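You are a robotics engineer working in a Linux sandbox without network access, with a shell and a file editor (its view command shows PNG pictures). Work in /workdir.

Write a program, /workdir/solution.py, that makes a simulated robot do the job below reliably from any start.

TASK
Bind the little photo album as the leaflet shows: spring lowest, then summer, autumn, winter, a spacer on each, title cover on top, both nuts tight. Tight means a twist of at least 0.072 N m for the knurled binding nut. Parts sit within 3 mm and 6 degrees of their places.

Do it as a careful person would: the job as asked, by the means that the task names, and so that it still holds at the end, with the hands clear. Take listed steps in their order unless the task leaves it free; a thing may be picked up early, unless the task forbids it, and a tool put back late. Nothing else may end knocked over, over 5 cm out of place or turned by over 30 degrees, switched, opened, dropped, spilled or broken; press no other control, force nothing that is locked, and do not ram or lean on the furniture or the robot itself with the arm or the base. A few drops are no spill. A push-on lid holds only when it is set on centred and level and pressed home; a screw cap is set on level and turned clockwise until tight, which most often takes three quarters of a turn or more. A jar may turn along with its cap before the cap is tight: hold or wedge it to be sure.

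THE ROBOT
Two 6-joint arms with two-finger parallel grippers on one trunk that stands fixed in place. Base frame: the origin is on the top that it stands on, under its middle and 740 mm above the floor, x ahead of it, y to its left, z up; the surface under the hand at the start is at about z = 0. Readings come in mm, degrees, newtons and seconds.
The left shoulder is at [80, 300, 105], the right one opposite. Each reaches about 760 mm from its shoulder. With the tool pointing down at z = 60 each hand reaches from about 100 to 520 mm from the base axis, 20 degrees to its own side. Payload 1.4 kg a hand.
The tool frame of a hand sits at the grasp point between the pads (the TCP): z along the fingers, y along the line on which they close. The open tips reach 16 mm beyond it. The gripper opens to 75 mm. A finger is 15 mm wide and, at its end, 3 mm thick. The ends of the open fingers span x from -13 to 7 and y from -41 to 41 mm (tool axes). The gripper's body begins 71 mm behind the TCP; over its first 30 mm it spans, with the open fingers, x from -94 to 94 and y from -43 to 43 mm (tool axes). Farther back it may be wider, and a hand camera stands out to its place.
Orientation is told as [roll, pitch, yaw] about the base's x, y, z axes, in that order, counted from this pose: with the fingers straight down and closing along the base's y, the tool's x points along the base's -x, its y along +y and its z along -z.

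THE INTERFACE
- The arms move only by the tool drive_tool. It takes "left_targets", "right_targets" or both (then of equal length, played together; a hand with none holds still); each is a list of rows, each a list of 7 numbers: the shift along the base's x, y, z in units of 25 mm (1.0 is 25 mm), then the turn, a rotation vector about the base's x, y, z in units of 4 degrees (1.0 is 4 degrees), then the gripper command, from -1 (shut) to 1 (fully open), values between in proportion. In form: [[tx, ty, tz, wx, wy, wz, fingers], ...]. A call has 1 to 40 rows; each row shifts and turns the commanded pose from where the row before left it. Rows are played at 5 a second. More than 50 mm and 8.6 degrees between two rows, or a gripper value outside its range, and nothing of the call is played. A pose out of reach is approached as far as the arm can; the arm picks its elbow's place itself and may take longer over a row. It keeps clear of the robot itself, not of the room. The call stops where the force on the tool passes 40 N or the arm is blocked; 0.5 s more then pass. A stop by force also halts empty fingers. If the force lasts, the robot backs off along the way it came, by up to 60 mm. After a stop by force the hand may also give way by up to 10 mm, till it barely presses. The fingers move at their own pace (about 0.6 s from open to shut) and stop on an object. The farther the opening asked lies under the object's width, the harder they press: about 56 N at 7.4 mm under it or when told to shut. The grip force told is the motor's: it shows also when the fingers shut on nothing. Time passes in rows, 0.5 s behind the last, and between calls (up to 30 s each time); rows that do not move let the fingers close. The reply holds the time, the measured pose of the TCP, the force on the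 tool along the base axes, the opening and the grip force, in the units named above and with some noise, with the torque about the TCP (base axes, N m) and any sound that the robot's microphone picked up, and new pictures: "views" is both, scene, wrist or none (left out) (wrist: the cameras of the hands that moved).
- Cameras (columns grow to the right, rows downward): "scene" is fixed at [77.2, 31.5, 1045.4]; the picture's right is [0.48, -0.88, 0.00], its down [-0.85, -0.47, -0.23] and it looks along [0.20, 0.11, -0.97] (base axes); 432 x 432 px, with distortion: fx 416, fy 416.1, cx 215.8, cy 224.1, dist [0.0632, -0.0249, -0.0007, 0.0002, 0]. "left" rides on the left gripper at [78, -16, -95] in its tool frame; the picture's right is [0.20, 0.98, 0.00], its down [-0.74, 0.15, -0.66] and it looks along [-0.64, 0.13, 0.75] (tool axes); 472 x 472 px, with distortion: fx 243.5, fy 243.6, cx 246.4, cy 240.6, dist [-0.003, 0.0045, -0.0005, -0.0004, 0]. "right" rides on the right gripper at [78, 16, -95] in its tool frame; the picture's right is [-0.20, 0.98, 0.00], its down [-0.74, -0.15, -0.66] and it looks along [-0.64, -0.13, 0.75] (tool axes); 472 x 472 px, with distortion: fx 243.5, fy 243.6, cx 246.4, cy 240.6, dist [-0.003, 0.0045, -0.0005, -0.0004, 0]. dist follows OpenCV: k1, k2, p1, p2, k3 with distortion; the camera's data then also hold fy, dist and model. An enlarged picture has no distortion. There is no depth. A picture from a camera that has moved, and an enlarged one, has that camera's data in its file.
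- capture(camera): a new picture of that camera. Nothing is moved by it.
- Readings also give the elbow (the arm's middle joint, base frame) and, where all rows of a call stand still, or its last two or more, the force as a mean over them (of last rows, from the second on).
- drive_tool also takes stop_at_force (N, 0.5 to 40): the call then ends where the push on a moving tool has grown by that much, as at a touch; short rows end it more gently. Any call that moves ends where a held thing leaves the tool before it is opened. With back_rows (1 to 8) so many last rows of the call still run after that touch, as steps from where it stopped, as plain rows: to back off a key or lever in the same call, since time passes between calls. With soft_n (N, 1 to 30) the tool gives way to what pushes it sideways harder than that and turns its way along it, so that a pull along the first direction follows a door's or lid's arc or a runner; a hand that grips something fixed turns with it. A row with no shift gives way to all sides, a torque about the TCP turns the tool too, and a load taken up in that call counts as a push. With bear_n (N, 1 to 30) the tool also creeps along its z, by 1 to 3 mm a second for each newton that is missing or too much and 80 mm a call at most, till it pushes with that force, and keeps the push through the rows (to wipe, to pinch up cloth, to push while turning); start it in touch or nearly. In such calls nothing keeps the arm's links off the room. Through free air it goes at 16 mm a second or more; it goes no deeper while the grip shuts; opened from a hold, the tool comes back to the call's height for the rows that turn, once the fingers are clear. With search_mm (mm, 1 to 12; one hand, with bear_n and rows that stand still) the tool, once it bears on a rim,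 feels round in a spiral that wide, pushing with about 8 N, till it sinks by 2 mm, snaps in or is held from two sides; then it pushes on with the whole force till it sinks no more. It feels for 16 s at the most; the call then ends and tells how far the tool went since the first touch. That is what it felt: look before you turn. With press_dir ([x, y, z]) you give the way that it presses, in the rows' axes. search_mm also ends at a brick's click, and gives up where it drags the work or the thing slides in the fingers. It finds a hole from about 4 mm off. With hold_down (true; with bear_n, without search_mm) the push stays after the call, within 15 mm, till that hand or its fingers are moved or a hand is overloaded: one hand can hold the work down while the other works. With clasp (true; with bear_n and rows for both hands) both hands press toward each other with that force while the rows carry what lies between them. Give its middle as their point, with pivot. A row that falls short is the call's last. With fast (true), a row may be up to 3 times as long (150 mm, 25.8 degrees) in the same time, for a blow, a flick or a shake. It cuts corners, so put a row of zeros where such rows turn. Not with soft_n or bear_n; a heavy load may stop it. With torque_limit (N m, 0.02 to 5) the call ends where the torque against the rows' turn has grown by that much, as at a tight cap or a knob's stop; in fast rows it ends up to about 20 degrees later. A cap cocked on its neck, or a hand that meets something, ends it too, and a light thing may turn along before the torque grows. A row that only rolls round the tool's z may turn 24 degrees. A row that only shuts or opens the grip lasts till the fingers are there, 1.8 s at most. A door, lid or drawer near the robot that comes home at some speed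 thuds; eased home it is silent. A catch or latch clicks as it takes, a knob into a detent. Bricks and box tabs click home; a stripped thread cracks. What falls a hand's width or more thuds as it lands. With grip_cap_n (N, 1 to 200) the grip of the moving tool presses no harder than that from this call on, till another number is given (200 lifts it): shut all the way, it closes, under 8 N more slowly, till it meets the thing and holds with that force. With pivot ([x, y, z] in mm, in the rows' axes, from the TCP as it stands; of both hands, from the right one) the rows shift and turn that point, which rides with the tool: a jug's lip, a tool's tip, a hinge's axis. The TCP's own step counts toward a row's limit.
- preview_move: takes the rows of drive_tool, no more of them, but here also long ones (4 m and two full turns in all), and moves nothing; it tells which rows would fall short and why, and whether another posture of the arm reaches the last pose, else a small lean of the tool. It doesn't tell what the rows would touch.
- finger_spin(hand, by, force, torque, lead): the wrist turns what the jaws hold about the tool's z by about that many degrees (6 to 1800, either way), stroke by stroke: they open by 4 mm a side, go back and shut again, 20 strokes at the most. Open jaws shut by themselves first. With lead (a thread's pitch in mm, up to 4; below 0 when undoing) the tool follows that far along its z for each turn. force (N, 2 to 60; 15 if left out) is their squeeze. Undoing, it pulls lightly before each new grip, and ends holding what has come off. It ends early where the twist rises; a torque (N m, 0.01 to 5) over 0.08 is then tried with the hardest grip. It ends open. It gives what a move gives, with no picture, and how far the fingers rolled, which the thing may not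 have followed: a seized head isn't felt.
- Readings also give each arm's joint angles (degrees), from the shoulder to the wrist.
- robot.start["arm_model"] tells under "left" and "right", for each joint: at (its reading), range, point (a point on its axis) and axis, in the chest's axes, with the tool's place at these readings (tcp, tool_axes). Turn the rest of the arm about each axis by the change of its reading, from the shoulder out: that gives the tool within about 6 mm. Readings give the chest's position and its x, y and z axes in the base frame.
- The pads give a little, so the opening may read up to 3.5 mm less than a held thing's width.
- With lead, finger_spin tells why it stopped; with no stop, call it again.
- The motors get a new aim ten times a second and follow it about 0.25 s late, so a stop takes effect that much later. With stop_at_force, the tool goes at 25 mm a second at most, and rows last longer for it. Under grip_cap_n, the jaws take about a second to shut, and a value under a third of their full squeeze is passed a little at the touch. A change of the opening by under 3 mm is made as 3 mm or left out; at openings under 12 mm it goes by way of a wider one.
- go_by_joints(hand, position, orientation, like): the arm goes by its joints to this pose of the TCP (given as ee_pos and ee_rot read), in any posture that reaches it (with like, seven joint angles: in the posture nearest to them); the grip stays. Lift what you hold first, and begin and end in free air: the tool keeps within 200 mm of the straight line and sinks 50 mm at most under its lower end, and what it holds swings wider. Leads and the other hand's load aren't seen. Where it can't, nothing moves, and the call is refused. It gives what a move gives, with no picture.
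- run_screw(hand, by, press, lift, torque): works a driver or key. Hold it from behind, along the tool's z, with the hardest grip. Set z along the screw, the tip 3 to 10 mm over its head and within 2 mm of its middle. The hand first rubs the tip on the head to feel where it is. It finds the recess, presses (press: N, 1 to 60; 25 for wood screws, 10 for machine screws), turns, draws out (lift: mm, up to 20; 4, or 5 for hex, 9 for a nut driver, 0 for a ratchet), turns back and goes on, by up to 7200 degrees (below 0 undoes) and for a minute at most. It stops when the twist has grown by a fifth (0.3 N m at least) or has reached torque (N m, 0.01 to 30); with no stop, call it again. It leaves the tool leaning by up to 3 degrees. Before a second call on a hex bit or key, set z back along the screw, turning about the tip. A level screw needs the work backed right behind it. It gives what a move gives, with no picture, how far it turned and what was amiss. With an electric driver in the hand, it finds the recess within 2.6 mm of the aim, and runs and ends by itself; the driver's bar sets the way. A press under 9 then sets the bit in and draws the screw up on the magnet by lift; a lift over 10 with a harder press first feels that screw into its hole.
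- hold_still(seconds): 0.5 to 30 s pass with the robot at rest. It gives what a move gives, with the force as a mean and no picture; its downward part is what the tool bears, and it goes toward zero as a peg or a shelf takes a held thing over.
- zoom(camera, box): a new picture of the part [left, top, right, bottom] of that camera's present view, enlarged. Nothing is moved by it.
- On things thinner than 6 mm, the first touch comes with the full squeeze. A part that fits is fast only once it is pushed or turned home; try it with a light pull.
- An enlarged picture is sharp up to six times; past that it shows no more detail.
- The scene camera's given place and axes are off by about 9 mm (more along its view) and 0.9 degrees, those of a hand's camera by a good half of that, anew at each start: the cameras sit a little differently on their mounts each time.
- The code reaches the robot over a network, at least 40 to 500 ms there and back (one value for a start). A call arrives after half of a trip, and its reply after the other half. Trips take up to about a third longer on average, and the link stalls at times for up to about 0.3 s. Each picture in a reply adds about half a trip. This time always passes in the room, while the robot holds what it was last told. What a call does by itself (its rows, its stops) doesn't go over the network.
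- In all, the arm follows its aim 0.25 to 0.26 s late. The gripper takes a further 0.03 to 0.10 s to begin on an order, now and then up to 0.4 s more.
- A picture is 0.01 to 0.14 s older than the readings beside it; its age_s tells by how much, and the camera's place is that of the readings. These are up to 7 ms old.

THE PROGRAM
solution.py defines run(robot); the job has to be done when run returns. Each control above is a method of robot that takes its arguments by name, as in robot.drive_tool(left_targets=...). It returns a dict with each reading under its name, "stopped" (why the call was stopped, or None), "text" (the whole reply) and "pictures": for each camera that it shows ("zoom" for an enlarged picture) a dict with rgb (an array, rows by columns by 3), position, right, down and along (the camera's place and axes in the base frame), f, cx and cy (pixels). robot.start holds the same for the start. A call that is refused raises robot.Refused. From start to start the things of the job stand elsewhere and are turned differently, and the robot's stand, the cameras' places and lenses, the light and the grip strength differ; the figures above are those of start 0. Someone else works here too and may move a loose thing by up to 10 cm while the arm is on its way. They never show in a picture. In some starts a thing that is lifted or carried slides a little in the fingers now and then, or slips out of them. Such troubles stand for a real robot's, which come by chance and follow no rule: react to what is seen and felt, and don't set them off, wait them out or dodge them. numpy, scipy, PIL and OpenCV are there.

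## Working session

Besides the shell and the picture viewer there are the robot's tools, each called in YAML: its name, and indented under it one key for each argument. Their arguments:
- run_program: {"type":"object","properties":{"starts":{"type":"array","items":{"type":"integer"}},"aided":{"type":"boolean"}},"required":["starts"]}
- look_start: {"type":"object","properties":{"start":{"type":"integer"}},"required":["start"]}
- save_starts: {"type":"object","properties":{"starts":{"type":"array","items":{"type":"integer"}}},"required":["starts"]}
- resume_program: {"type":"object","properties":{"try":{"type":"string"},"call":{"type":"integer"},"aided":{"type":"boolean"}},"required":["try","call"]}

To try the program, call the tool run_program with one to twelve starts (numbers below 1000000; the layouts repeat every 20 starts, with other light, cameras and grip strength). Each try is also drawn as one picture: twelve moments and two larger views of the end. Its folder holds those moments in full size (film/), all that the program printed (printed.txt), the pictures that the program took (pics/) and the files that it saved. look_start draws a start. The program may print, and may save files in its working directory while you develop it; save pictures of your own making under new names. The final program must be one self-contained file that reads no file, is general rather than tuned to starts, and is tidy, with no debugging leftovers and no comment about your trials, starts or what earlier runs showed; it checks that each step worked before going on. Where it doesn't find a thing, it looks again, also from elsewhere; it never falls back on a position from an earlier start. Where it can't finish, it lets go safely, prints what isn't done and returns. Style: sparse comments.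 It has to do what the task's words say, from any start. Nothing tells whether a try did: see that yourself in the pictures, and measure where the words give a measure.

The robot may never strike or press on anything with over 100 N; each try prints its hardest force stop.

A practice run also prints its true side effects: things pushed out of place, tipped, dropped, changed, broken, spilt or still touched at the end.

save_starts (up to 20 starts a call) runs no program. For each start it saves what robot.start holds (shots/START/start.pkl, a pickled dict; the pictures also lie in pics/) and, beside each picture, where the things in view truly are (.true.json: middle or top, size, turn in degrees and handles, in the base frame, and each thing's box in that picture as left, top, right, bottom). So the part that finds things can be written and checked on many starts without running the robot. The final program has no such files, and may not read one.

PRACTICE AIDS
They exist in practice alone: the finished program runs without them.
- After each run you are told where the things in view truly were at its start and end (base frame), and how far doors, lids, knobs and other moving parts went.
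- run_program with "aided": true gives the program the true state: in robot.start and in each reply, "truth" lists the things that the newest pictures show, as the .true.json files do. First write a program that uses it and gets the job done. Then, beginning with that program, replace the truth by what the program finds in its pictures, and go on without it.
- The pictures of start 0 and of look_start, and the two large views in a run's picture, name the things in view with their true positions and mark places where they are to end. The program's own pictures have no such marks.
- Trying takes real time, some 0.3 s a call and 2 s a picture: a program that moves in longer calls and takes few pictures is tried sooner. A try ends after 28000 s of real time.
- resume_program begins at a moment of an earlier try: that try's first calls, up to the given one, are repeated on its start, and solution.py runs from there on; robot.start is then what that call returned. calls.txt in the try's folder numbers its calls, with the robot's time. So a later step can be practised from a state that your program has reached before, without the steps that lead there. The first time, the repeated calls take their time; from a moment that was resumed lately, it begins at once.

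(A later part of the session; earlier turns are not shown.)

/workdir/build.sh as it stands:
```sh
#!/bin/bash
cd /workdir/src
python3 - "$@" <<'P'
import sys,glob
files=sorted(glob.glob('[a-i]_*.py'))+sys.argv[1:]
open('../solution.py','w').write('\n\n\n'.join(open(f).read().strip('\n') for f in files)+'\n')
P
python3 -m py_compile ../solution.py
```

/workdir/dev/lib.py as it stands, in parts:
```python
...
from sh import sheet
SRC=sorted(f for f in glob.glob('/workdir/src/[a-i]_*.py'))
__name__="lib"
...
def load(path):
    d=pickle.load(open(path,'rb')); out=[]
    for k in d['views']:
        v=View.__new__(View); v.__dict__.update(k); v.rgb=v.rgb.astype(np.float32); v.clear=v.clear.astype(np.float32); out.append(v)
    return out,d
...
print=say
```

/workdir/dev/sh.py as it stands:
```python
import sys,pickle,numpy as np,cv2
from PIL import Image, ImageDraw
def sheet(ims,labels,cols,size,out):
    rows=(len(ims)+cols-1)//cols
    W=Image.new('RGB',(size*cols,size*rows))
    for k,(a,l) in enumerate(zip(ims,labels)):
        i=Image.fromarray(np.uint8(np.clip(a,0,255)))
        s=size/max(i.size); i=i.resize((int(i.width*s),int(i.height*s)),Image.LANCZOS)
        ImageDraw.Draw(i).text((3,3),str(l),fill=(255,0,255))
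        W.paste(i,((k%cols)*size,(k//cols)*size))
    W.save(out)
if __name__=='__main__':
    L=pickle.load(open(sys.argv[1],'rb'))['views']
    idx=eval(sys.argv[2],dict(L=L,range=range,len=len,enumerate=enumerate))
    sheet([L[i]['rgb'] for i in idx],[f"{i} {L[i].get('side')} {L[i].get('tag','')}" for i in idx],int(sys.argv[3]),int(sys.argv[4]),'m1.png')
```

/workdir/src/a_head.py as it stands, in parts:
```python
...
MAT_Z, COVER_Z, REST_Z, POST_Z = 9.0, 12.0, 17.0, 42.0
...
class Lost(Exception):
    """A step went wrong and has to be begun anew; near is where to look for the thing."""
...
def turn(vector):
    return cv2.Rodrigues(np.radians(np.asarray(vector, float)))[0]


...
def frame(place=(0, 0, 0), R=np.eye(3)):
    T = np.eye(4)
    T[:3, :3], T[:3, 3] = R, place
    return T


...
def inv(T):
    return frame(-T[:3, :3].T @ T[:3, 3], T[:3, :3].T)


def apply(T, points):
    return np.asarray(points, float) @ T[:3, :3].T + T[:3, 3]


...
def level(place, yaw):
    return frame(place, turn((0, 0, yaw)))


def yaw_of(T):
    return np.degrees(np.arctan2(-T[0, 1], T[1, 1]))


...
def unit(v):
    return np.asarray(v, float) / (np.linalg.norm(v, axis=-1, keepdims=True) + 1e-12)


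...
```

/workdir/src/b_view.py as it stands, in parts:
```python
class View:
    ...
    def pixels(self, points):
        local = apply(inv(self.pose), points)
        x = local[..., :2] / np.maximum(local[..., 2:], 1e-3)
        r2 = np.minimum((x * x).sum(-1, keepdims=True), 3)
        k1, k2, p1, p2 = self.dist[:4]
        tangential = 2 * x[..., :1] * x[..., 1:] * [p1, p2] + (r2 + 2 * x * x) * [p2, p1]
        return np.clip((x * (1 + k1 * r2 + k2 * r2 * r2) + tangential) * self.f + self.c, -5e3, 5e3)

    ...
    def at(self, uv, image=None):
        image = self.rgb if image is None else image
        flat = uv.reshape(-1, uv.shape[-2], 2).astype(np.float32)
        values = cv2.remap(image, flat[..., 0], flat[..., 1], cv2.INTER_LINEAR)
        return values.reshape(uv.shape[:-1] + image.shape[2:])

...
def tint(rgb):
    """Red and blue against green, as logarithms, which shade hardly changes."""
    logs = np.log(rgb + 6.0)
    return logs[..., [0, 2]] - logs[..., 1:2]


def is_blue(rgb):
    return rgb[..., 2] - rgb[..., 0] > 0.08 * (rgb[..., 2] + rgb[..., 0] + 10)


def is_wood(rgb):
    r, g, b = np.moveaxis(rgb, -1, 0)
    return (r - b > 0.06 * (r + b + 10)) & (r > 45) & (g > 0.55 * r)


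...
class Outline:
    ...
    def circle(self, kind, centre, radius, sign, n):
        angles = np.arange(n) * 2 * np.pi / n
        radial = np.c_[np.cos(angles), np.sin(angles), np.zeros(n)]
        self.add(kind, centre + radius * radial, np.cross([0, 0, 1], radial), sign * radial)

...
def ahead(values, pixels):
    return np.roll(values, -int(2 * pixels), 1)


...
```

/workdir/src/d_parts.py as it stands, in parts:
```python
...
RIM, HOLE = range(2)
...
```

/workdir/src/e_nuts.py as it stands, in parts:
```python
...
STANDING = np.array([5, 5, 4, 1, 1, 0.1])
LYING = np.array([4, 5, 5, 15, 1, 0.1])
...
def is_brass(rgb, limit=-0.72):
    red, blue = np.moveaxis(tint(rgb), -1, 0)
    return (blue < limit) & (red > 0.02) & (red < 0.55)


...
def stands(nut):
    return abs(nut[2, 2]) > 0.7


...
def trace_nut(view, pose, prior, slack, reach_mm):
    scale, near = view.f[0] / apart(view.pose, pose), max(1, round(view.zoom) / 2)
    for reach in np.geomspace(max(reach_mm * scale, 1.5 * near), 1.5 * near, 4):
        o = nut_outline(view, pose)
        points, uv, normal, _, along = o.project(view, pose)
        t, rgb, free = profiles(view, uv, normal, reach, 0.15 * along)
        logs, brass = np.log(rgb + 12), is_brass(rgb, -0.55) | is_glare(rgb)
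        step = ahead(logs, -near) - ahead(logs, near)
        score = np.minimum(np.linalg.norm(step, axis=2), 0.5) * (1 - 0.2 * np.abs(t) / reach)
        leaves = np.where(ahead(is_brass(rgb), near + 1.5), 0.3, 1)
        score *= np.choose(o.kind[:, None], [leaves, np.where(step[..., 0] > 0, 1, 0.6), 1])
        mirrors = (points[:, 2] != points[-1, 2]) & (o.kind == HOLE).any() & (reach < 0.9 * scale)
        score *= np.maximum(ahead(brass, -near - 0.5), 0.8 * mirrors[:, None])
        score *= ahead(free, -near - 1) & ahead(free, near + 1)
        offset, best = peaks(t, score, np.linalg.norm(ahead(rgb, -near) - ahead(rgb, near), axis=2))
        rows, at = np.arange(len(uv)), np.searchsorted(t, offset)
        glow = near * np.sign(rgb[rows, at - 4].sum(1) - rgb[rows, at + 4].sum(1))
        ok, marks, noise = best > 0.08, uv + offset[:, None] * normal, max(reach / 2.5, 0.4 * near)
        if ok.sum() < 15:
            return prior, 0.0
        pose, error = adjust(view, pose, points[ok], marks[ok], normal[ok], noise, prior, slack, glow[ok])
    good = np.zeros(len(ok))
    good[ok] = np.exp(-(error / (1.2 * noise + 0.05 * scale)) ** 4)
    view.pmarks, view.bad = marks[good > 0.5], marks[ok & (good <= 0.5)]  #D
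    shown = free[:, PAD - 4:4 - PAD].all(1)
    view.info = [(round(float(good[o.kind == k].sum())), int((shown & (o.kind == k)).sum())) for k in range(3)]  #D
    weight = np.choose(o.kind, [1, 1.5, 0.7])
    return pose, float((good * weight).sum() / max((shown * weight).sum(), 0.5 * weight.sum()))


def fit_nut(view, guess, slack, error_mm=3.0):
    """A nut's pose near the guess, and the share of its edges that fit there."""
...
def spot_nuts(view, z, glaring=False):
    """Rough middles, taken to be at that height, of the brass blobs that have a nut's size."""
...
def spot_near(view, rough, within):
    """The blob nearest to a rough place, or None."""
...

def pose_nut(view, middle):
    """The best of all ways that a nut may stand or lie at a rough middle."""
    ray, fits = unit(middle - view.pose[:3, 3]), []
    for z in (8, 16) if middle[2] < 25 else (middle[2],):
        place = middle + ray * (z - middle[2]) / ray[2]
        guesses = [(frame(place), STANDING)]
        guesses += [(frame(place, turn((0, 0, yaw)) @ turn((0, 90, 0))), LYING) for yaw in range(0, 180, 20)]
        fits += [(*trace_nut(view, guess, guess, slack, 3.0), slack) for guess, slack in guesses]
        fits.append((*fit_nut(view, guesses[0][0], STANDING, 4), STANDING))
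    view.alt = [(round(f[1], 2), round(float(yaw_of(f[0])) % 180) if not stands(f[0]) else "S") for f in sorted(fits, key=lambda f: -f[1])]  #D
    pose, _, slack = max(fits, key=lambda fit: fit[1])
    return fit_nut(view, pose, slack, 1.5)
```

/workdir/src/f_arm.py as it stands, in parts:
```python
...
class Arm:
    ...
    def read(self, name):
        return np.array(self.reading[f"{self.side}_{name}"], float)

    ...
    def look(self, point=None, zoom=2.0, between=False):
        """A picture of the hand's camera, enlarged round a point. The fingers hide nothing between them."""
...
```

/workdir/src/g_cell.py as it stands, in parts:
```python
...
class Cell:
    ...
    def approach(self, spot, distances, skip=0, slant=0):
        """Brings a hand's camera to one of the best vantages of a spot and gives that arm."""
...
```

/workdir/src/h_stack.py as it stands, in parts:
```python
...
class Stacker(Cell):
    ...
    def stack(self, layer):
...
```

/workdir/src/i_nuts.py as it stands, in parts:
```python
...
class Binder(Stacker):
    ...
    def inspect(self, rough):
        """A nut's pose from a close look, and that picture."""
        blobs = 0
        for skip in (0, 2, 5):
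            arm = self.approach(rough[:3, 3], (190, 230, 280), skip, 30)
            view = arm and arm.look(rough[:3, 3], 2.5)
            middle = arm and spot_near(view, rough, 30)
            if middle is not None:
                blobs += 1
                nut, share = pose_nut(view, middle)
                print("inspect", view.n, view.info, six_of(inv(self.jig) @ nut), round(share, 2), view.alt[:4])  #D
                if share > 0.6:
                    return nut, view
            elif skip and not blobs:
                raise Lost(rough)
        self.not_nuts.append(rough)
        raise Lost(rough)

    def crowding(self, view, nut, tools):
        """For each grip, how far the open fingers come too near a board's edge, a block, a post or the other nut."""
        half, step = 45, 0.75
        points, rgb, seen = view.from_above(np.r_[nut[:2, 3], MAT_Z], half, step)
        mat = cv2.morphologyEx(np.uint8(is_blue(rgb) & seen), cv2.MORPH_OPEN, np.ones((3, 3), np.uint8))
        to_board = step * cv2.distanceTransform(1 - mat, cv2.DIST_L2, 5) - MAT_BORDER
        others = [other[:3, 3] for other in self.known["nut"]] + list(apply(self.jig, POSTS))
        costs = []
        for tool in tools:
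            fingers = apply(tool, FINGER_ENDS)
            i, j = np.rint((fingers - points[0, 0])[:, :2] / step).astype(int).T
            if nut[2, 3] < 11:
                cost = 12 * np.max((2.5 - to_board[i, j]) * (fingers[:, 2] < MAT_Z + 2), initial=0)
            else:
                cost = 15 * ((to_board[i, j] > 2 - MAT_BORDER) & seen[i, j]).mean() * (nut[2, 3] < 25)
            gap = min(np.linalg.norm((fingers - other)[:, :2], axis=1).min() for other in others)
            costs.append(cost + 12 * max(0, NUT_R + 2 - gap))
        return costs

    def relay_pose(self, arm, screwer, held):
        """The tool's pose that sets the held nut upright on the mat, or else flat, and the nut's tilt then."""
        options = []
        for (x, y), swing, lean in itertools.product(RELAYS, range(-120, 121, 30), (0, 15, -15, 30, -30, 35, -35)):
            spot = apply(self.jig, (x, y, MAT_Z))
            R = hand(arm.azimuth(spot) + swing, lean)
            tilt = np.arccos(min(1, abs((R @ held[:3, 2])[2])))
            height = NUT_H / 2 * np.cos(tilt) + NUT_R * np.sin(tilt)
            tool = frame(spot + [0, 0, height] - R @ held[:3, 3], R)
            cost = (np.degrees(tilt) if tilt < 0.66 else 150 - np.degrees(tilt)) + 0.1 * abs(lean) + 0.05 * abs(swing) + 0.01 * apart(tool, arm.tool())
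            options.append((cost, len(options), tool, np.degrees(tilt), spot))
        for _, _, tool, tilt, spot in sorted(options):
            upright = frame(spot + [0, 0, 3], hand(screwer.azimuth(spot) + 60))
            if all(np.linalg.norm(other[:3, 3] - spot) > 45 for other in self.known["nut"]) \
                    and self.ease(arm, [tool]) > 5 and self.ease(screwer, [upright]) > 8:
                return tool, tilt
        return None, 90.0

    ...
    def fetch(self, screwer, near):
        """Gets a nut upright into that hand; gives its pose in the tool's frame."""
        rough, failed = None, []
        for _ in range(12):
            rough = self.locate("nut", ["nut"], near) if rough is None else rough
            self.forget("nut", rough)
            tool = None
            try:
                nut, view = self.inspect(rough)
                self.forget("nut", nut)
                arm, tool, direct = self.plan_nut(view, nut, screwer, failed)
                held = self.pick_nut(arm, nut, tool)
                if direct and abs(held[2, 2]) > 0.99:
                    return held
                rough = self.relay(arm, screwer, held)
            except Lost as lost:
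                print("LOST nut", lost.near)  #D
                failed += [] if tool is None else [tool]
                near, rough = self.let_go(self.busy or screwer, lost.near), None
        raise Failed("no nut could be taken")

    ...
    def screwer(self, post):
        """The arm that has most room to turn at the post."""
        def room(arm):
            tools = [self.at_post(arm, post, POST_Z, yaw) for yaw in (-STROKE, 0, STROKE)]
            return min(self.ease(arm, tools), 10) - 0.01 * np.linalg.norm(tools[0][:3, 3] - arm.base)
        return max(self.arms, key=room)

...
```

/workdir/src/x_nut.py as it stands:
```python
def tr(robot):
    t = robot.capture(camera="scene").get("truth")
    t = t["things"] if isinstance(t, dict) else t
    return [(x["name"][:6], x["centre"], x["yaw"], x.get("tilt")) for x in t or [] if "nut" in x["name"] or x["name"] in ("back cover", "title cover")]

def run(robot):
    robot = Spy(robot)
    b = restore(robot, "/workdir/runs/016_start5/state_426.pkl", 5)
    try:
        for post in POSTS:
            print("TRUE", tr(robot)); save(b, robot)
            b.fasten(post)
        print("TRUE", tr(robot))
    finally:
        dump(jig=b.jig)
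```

View /workdir/dev/m1.png

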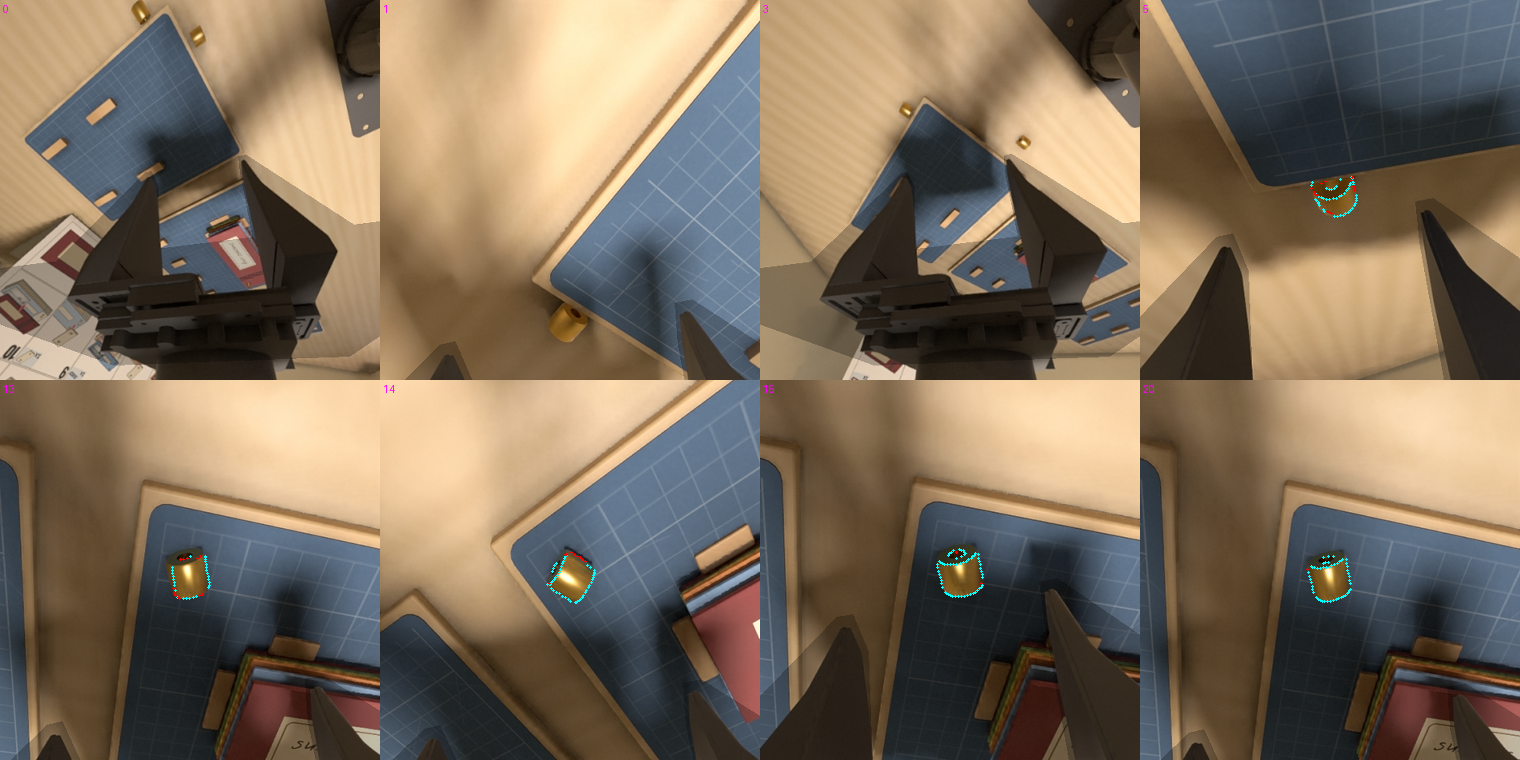

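```bash
cd /workdir; python3 - <<'E'
def sub(p,a,b,n=1):
    p='/workdir/src/'+p; s=open(p).read(); assert s.count(a)>=1,(p,a); open(p,'w').write(s.replace(a,b))
s=open('/workdir/src/e_nuts.py').read()
s=s[:s.index('def pose_nut')]+'''def pose_nut(view, middle):
    """The best of all ways that a nut may stand or lie at a rough middle."""
    ray, fits = unit(middle - view.pose[:3, 3]), []
    table, mat = (middle + ray * (z + 6.5 - middle[2]) / ray[2] for z in (0, MAT_Z))
    ring = view.pixels(np.array([apply(level(mat, yaw), (14, 0, -6.5)) for yaw in range(0, 360, 10)]))[None]
    blue = is_blue(view.at(ring)).mean()
    places = [middle] if middle[2] > 25 else [mat] if blue > 0.55 else [table] if blue < 0.1 else [table, mat]
    for place in places:
        guesses = [(frame(place), STANDING)]
        guesses += [(frame(place, turn((0, 0, yaw)) @ turn((0, 90, 0))), LYING) for yaw in range(0, 180, 20)]
        fits += [(*trace_nut(view, guess, guess, slack, 3.0), slack, place) for guess, slack in guesses]
        fits.append((*fit_nut(view, guesses[0][0], STANDING, 4), STANDING, place))
    view.alt = [round(blue, 2)] + [(round(f[1], 2), round(float(yaw_of(f[0])) % 180) if not stands(f[0]) else "S") for f in sorted(fits, key=lambda f: -f[1])]  #D
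    pose, _, slack, place = max(fits, key=lambda fit: fit[1])
    pose, share = fit_nut(view, pose, slack, 1.5)
    if len(places) == 1:
        error = pose[2, 3] - place[2]
        pose = frame(ray / ray[2] * (np.clip(error, -2, 2) - error)) @ pose
    return pose, share
'''
open('/workdir/src/e_nuts.py','w').write(s)
sub('i_nuts.py','''            options.append((cost, len(options), tool, np.degrees(tilt), spot))''','''            cost += 0.2 * max(0, 260 - np.linalg.norm(spot - screwer.base))
            options.append((cost, len(options), tool, np.degrees(tilt), spot))''')
sub('i_nuts.py','for _ in range(12):\n            rough','for _ in range(16):\n            rough')
sub('i_nuts.py','if share > 0.6:\n                    return nut, view','if share > 0.55:\n                    return nut, view')
E
cat dev/tn.py; cat > dev/tp.py <<'E'
from lib import *
V,d=load('../runs/026_start5/log.pkl')
for i in (4,7,13,14,20,21,27,34,41):
    v=V[i]; m=min(spot_nuts(v,12),key=lambda m:np.linalg.norm(v.pixels(m)-236)); p,s=pose_nut(v,m); print(i,(inv(d['jig'])@p)[:3,3],round(s,2),v.alt[:5])
E
cd dev; python3 tp.py
```

```text
from lib import *
import time
ims=[];lab=[]
for s in (5,8,9,14,15,4):
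    V,d=load(f'../runs/015_start{s}/log.pkl')
    for i,v in enumerate(V):
        if not hasattr(v,'tag'): continue
        sp=spot_nuts(v)
        if v.tag=='survey':
            print(s,i,'survey',[min(round(float(np.linalg.norm((p-n[0])[:2]))) for n in d['nuts']) for p in sp]); continue
        p,t=d['nuts'][v.tag]; sp=[m for m in sp if np.linalg.norm(m-p)<20]
        if not sp: print(s,i,'none'); continue
        t0=time.time(); pose,share=pose_nut(v,sp[0])
        best=v.alt[0][1]; other=[a for a in v.alt if (a[1]=='S')!=(best=='S') or best!='S' and a[1]!='S' and abs(wrap(2*(a[1]-best)))>30][:1]
        print(s,i,(pose[:3,3]-p).round(1),'S' if stands(pose) else round(yaw_of(pose)%180),'true',(t['yaw']+90)%180 if t['tilt'] else 'S',round(share,2),v.info,other)
        u,w=v.pixels(p); im=cv2.resize(cv2.getRectSubPix(255*(v.rgb/255)**.75,(110,110),(float(u),float(w))),None,fx=1.5,fy=1.5)
        for name,c in (('pmarks',(0,255,255)),('bad',(255,0,0))):
            for m in getattr(v,name,[]): cv2.circle(im,tuple(int(a) for a in (m-[u,w]+55)*1.5),1,c,-1)
        ims.append(im); lab.append(f'{s}/{i}')
print(time.time()-t0)
sheet(ims,lab,9,165,'m1.png')
4 [ -58.49 -403.82    8.2 ] 0.94 [np.float64(0.25), (0.94, 90), (0.94, 90), (0.94, 90), (0.93, 90)]
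7 [ -58.39 -403.98    8.15] 0.93 [np.float64(0.25), (0.93, 90), (0.93, 90), (0.92, 90), (0.92, 90)]
13 [ -57.58 -168.25   17.5 ] 0.47 [np.float64(1.0), (0.45, 119), (0.38, 27), (0.38, 107), (0.37, 'S')]
14 [ -56.25 -169.11   13.5 ] 0.65 [np.float64(1.0), (0.59, 21), (0.57, 21), (0.55, 21), (0.44, 'S')]
20 [ -55.81 -168.3    13.86] 0.55 [np.float64(1.0), (0.58, 21), (0.44, 120), (0.44, 121), (0.44, 25)]
21 [ -55.38 -168.94   13.5 ] 0.65 [np.float64(1.0), (0.61, 21), (0.6, 21), (0.59, 21), (0.41, 113)]
27 [ -57.6  -168.96   17.5 ] 0.44 [np.float64(1.0), (0.47, 119), (0.47, 23), (0.41, 109), (0.39, 13)]
34 [ -57.28 -168.55   13.87] 0.56 [np.float64(1.0), (0.52, 22), (0.49, 120), (0.39, 109), (0.35, 'S')]
41 [ -55.99 -169.02   13.57] 0.52 [np.float64(1.0), (0.51, 22), (0.47, 119), (0.37, 108), (0.37, 'S')]
```

```bash
cd /workdir/dev; cat > tp.py <<'E'
from lib import *
V,d=load('../runs/026_start5/log.pkl'); ims=[]
for i in (13,14,20,27):
    v=V[i]; m=min(spot_nuts(v,12),key=lambda m:np.linalg.norm(v.pixels(m)-236)); p,s=pose_nut(v,m)
    u,w=v.pixels(p[:3,3]); raw=cv2.resize(cv2.getRectSubPix(v.rgb,(95,95),(float(u),float(w))),None,fx=4,fy=4,interpolation=cv2.INTER_CUBIC).clip(0,255)
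    im=255*(raw/255)**.6
    for name,c in (('pmarks',(0,255,255)),('bad',(255,0,0))):
        for m in getattr(v,name,[]): cv2.circle(im,tuple(int(a) for a in (m-[u,w]+47.5)*4),2,c,-1)
    ims+=[im,np.stack([is_brass(raw),is_brass(raw,-.55),is_brass(raw,-.2)],-1)*255.]
    if i==13:
        for r in range(40,140,10): print(r,raw[r,160].round(),tint(raw[r,160]))
sheet(ims,range(8),4,380,'m1.png')
E
python3 tp.py
```

```text
40 [45. 56. 68.] [-0.19  0.18]
50 [45. 54. 64.] [-0.16  0.15]
60 [38. 41. 37.] [-0.09 -0.09]
70 [40. 40. 26.] [-0.   -0.34]
80 [37. 27. 13.] [ 0.27 -0.59]
90 [34. 16.  3.] [ 0.58 -0.91]
100 [32. 13.  1.] [ 0.7  -0.96]
110 [35. 24. 11.] [ 0.33 -0.56]
120 [44. 41. 25.] [ 0.07 -0.41]
130 [57. 42. 11.] [ 0.26 -1.01]
```

View /workdir/dev/m1.png

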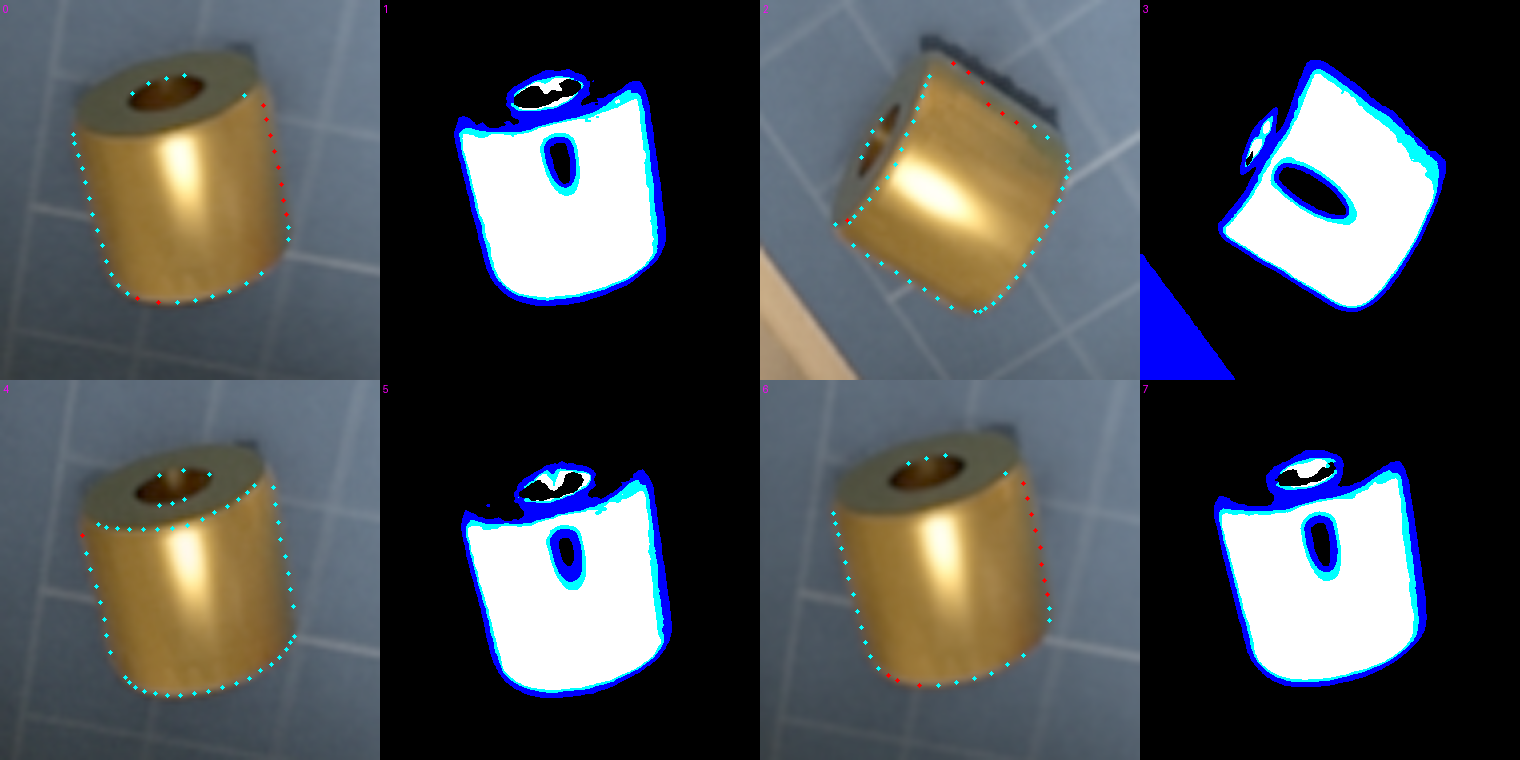

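```bash
cd /workdir/dev; sed -i 's/spot_nuts(v)/spot_nuts(v,12)/; s/v\.alt\[0\]\[1\]/v.alt[1][1]/; s/for a in v.alt if/for a in v.alt[1:] if/' tn.py; python3 tn.py | grep -v survey | cut -c1-120 > /tmp/a.txt
python3 - <<'E'
def sub(p,a,b,n=1):
    p='/workdir/src/'+p; s=open(p).read(); assert s.count(a)>=1,(p,a); open(p,'w').write(s.replace(a,b))
sub('e_nuts.py','''        score *= np.maximum(ahead(brass, -near - 0.5), 0.8 * mirrors[:, None])
''','''        blue, bore = is_blue(rgb), (tint(rgb)[..., 1] < -0.55) & (o.kind == HOLE)[:, None]
        dull = ahead(~blue & ~is_wood(rgb * [1, 1, 1.6]), -near - 0.5) & ahead(blue | bore, near + 0.5)
        score *= np.maximum(ahead(brass, -near - 0.5), 0.8 * (mirrors[:, None] | dull))
''')
E
sed -i "s/^    u,w=v.pixels(p\[:3,3\]); raw/    print(i,(inv(d['jig'])@p)[:3,3],round(s,2),v.info,v.alt[1:5]); u,w=v.pixels(p[:3,3]); raw/; s/for i in (13,14,20,27)/for i in (13,14,20,21,27,34,41)/; s/if i==13/if 0/" tp.py; python3 tp.py;  python3 tn.py | grep -v survey | cut -c1-120 > /tmp/b.txt; python3 - <<'E'
import re
for a,b in zip(open('/tmp/a.txt'),open('/tmp/b.txt')):
    f=lambda s: re.sub(r'\[\(\d+, \d+\), \(\d+, \d+\), \(\d+, \d+\)\]','',s.strip())
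    print(f(a).ljust(66),'|',f(b).split(' ',2)[-1])
E
```

```text
13 [ -57.39 -168.63   14.97] 0.92 [(47, 52), (20, 20), (15, 18)] [(0.93, 21), (0.92, 21), (0.49, 118), (0.43, 107)]
14 [ -57.12 -168.62   14.88] 0.8 [(44, 52), (0, 0), (11, 18)] [(0.8, 22), (0.8, 22), (0.75, 21), (0.59, 114)]
20 [ -56.24 -168.41   14.71] 0.88 [(46, 52), (18, 20), (15, 18)] [(0.88, 21), (0.73, 22), (0.56, 16), (0.45, 119)]
21 [ -56.53 -168.23   15.71] 0.8 [(45, 52), (0, 0), (9, 18)] [(0.79, 22), (0.78, 21), (0.72, 21), (0.59, 114)]
27 [ -57.21 -169.26   14.65] 0.88 [(48, 52), (17, 20), (14, 18)] [(0.88, 21), (0.88, 21), (0.73, 20), (0.48, 118)]
34 [ -57.91 -168.69   15.13] 0.93 [(48, 52), (20, 20), (15, 18)] [(0.94, 21), (0.92, 21), (0.51, 15), (0.48, 117)]
41 [ -56.38 -169.12   14.34] 0.89 [(46, 52), (19, 20), (14, 18)] [(0.89, 21), (0.71, 22), (0.7, 20), (0.46, 117)]
5 15 [-2.2 -2.5  2. ] 178 true 177.0 0.91  [(0.41, 105)]           | [-2.2 -2.5  2. ] 178 true 177.0 0.91  [(0.41, 105)]
5 16 [-1.6 -3.1  2. ] 178 true 177.0 0.97  [(0.51, 85)]            | [-1.6 -3.1  2. ] 178 true 177.0 0.97  [(0.51, 85)]
5 17 [-1.3 -2.2  2.5] 178 true 177.0 0.94  [(0.41, 87)]            | [-1.3 -2.2  2.5] 178 true 177.0 0.94  [(0.41, 87)]
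5 18 [-1.1 -2.8  1.8] 178 true 177.0 0.96  [(0.49, 'S')]           | [-1.1 -2.8  1.8] 178 true 177.0 0.96  [(0.49, 'S')]
5 19 [-1.2 -2.8  1.8] 178 true 177.0 0.95  [(0.39, 85)]            | [-1.2 -2.8  1.8] 178 true 177.0 0.95  [(0.39, 85)]
5 20 [-0.5 -2.5  2.1] 177 true 177.0 0.95  [(0.46, 'S')]           | [-0.5 -2.5  2.1] 177 true 177.0 0.95  [(0.46, 'S')]
5 21 [-1.6 -1.2  3.3] 93 true 92.0 0.94  [(0.51, 2)]               | [-1.6 -1.2  3.3] 93 true 92.0 0.94  [(0.51, 2)]
5 22 [-1.8 -2.3  3.8] 93 true 92.0 0.97  [(0.51, 'S')]             | [-1.8 -2.3  3.8] 93 true 92.0 0.97  [(0.51, 'S')]
5 23 [-0.6 -1.4  3.2] 92 true 92.0 0.84  [(0.54, 4)]               | [-0.6 -1.4  3.2] 92 true 92.0 0.84  [(0.54, 4)]
5 24 [-0.9 -1.7  2.7] 93 true 92.0 0.84  [(0.5, 144)]              | [-0.9 -1.7  2.7] 93 true 92.0 0.84  [(0.5, 144)]
5 25 [-2.  -3.2  1.8] 92 true 92.0 0.97  [(0.45, 28)]              | [-2.  -3.2  1.8] 92 true 92.0 0.97  [(0.44, 30)]
5 26 [ 0.1 -2.   2.4] 93 true 92.0 0.82  [(0.46, 179)]             | [ 0.1 -2.   2.5] 93 true 92.0 0.82  [(0.46, 179)]
8 18 [ 0.5 -0.9  0.4] S true S 0.92  [(0.52, 53)]                  | [ 0.6 -0.9  0.4] S true S 0.93  [(0.51, 52)]
8 19 [ 1.1 -2.1  0.1] S true S 0.91  [(0.47, 160)]                 | [ 1.1 -2.   0.2] S true S 0.91  [(0.5, 158)]
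8 20 [ 1.8 -0.   0.3] S true S 0.88  [(0.63, 33)]                  | [ 1.8 -0.   0.3] S true S 0.88  [(0.63, 33)]
8 21 [ 1.7 -2.   0.3] S true S 0.89  [(0.42, 121)]                 | [ 1.7 -2.   0.4] S true S 0.89  [(0.49, 127)]
8 22 [-1.8 -1.1  1.9] 172 true 177.0 0.9  [(0.6, 77)]              | [-1.8 -1.1  1.9] 172 true 177.0 0.9  [(0.6, 77)]
8 23 [ 0.4 -2.1  4.2] 172 true 177.0 0.86  [(0.44, 92)]            | [ 0.4 -2.1  4.2] 172 true 177.0 0.86  [(0.44, 92)]
8 24 [-0.3 -1.1  0.1] 172 true 177.0 0.93  [(0.47, 'S')]           | [-0.3 -1.1  0.1] 172 true 177.0 0.93  [(0.47, 'S')]
8 25 [-0.7 -0.4  1.7] 173 true 177.0 0.91  [(0.5, 'S')]            | [-0.7 -0.4  1.7] 173 true 177.0 0.91  [(0.5, 'S')]
8 26 [ 0.2 -0.8  0.8] 172 true 177.0 0.73  [(0.49, 88)]            | [-0.2 -0.6  0.3] 173 true 177.0 0.71  [(0.52, 88)]
8 27 [-0.5  0.   0.9] 173 true 177.0 0.96  [(0.49, 153)]           | [-0.5  0.   0.9] 173 true 177.0 0.96  [(0.54, 154)]
9 15 [-1.2 -2.9  1.6] S true S 0.88  [(0.31, 124)]                 | [-1.2 -2.9  1.6] S true S 0.88  [(0.41, 155)]
9 16 [-0.3 -3.2  1.2] S true S 0.92  [(0.28, 54)]                  | [-0.3 -3.3  1.1] S true S 0.92  [(0.33, 32)]
9 17 [ 0.2 -3.1  1.4] S true S 0.89  [(0.41, 135)]                 | [ 0.2 -3.1  1.3] S true S 0.89  [(0.47, 38)]
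9 18 [-1.  -4.2  0.8] S true S 0.88  [(0.52, 112)]                 | [-1.  -4.2  0.8] S true S 0.88  [(0.47, 33)]
9 19 none                                                          | none
9 20 none                                                          | none
9 21 none                                                          | none
9 22 none                                                          | none
9 23 none                                                          | none
9 24 none                                                          | none
14 15 [ 0.3 -3.2  2.1] S true S 0.88  [(0.57, 141)]                | [ 0.3 -3.2  2.1] S true S 0.88  [(0.57, 133)]
14 16 [-0.5 -1.4  1.9] 86 true 88.0 0.96  [(0.49, 177)]            | [-0.5 -1.4  1.9] 86 true 88.0 0.96  [(0.49, 177)]
14 17 [-0.2 -1.5  1.5] 87 true 88.0 0.96  [(0.44, 178)]            | [-0.2 -1.5  1.5] 87 true 88.0 0.96  [(0.44, 1)]
14 18 none                                                         | none
14 19 none                                                         | none
14 20 none                                                         | none
14 21 none                                                         | none
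15 15 [ 0.5 -1.5 -0.1] S true S 0.85  [(0.48, 162)]                | [ 0.7 -1.7 -0.4] S true S 0.86  [(0.55, 152)]
15 16 [ 0.6 -2.2 -0.1] S true S 0.82  [(0.31, 88)]                 | [ 0.6 -2.3 -0.2] S true S 0.85  [(0.49, 82)]
15 17 [ 1.2 -1.8 -0.1] S true S 0.89  [(0.54, 159)]                | [ 1.2 -1.8 -0.1] S true S 0.89  [(0.59, 159)]
15 18 [ 0.  -1.9 -0. ] S true S 0.93  [(0.46, 60)]                 | [ 0.1 -1.9 -0. ] S true S 0.93  [(0.52, 42)]
15 19 [-0.1 -2.7  1.8] S true S 0.86  [(0.52, 114)]                | [-0.1 -2.7  1.8] S true S 0.86  [(0.52, 114)]
15 20 [-0.2 -3.3  1.6] S true S 0.92  [(0.49, 64)]                 | [-0.2 -3.3  1.6] S true S 0.92  [(0.49, 64)]
15 21 [ 1.3 -3.   1.3] S true S 0.92  [(0.58, 131)]                | [ 1.3 -3.   1.3] S true S 0.92  [(0.58, 132)]
15 22 [-0.2 -2.7  1.9] S true S 0.95  [(0.57, 35)]                 | [-0.2 -2.7  1.9] S true S 0.95  [(0.59, 35)]
4 18 [-0.9 -0.4 -0.9] S true S 0.88  [(0.6, 36)]                   | [-0.9 -0.4 -0.9] S true S 0.88  [(0.6, 36)]
4 19 [ 0.4 -1.3 -1.1] S true S 0.92  [(0.47, 86)]                  | [ 0.4 -1.3 -1.1] S true S 0.92  [(0.47, 86)]
4 20 [ 0.2  0.8 -1. ] S true S 0.94  [(0.57, 55)]                  | [ 0.2  0.8 -1. ] S true S 0.94  [(0.61, 55)]
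4 21 [ 0.3 -1.2 -0.9] S true S 0.89  [(0.62, 145)]                 | [ 0.3 -1.2 -0.8] S true S 0.89  [(0.63, 147)]
4 22 [ 0.7 -1.1 -0.5] S true S 0.84  [(0.58, 40)]                  | [ 0.7 -1.1 -0.5] S true S 0.84  [(0.61, 40)]
4 23 [ 0.7 -1.5 -0. ] S true S 0.86  [(0.42, 1)]                   | [ 0.7 -1.5 -0.1] S true S 0.86  [(0.46, 161)]
4 24 [ 1.5  0.  -0.6] S true S 0.87  [(0.57, 30)]                  | [ 1.5  0.  -0.6] S true S 0.88  [(0.58, 31)]
4 25 [ 1.3 -2.4 -0.7] S true S 0.9  [(0.46, 35)]                   | [ 1.3 -2.4 -0.7] S true S 0.9  [(0.51, 122)]
0.3539700508117676                                                 | 0.3553347587585449
```

```bash
cd /workdir; python3 - <<'E'
s=open('/workdir/src/i_nuts.py').read()
a=s.index('        blobs = 0\n'); b=s.index('    def crowding(')
s=s[:a]+'''        fits = []
        for skip in (0, 2, 5):
            arm = self.approach(rough[:3, 3], (190, 230, 280), skip, 30)
            view = arm and arm.look(rough[:3, 3], 2.5)
            middle = arm and spot_near(view, rough, 30)
            if middle is not None:
                fits.append((*pose_nut(view, middle), view))
                print("inspect", view.n, getattr(view, "info", None), (inv(self.jig) @ fits[-1][0])[:3, 3], round(fits[-1][1], 2), view.alt[:4])  #D
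            elif skip and not fits:
                raise Lost(rough)
            if fits and fits[-1][1] > 0.7:
                break
        nut, share, view = max(fits, key=lambda fit: fit[1])
        if share < 0.55:
            self.not_nuts.append(rough)
            raise Lost(rough)
        return nut, view

'''+s[b:]
s=s.replace("if nut[2, 3] < 11:","if nut[2, 3] < 11.5:")
open('/workdir/src/i_nuts.py','w').write(s)
E
./build.sh t_dev.py x_nut.py
```

```text
(no output)
```

resume_program:
  try: "016_start5"
  call: 426
  aided: true

```text
start 5: the program crashed; ended at 1071 s after 261 calls; force stops 0; side effects: none; picture: runs/027_start5/film.png
truly, at the start (base frame, mm): green album page middle [342.0, -344.0, 20.0], turned -90.0 degrees; spacer strip middle [417.0, -12.0, 19.0], turned -90.0 degrees; yellow album page middle [450.0, 185.0, 20.0], turned -93.0 degrees; spacer strip middle [417.0, -70.0, 19.0], turned -90.0 degrees; orange album page middle [429.0, -344.0, 20.0], turned -90.0 degrees; spacer strip middle [417.0, -128.0, 19.0], turned -90.0 degrees; blue album page middle [363.0, 190.0, 20.0], turned -93.0 degrees; spacer strip middle [417.0, -186.0, 19.0], turned -90.0 degrees; title cover middle [277.0, 195.0, 19.0], turned -93.0 degrees; knurled binding nut middle [209.0, -393.0, 6.0], turned 87.0 degrees; blue craft board middle [363.0, 190.0, 9.0], turned -93.0 degrees; blue craft board middle [342.0, -344.0, 9.0], turned -90.0 degrees; blue craft board middle [342.0, -99.0, 9.0], turned -90.0 degrees; back cover middle [302.0, -99.0, 26.0], turned -90.0 degrees; leaflet middle [607.0, -99.0, 133.0], turned -90.0 degrees
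truly, at the end (base frame, mm): green album page middle [305.0, -141.0, 17.0], turned -94.0 degrees; spacer strip middle [308.0, -78.0, 19.0], turned -94.0 degrees; yellow album page middle [303.0, -141.0, 22.0], turned -94.0 degrees; spacer strip middle [308.0, -78.0, 24.0], turned -94.0 degrees; orange album page middle [302.0, -141.0, 27.0], turned -95.0 degrees; spacer strip middle [308.0, -78.0, 29.0], turned -95.0 degrees; blue album page middle [303.0, -141.0, 32.0], turned -95.0 degrees; spacer strip middle [308.0, -79.0, 34.0], turned -94.0 degrees; title cover middle [303.0, -141.0, 36.0], turned -94.0 degrees; knurled binding nut middle [377.0, -206.0, 15.0], turned -69.0 degrees; back cover middle [304.0, -141.0, 28.0], turned -94.0 degrees; blue craft board middle [338.0, -141.0, 9.0], turned -89.0 degrees; blue craft board middle [363.0, 190.0, 9.0], turned -93.0 degrees; leaflet middle [607.0, -99.0, 133.0], turned -90.0 degrees; blue craft board middle [341.0, -351.0, 9.0], turned -89.0 degrees
Traceback (most recent call last):
  File "solution.py", line 1609, in run
    b.fasten(post)
    ~~~~~~~~^^^^^^
  File "solution.py", line 1563, in fasten
    raise Failed("a nut could not be put on")
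<run_path>.Failed: a nut could not be put on
```

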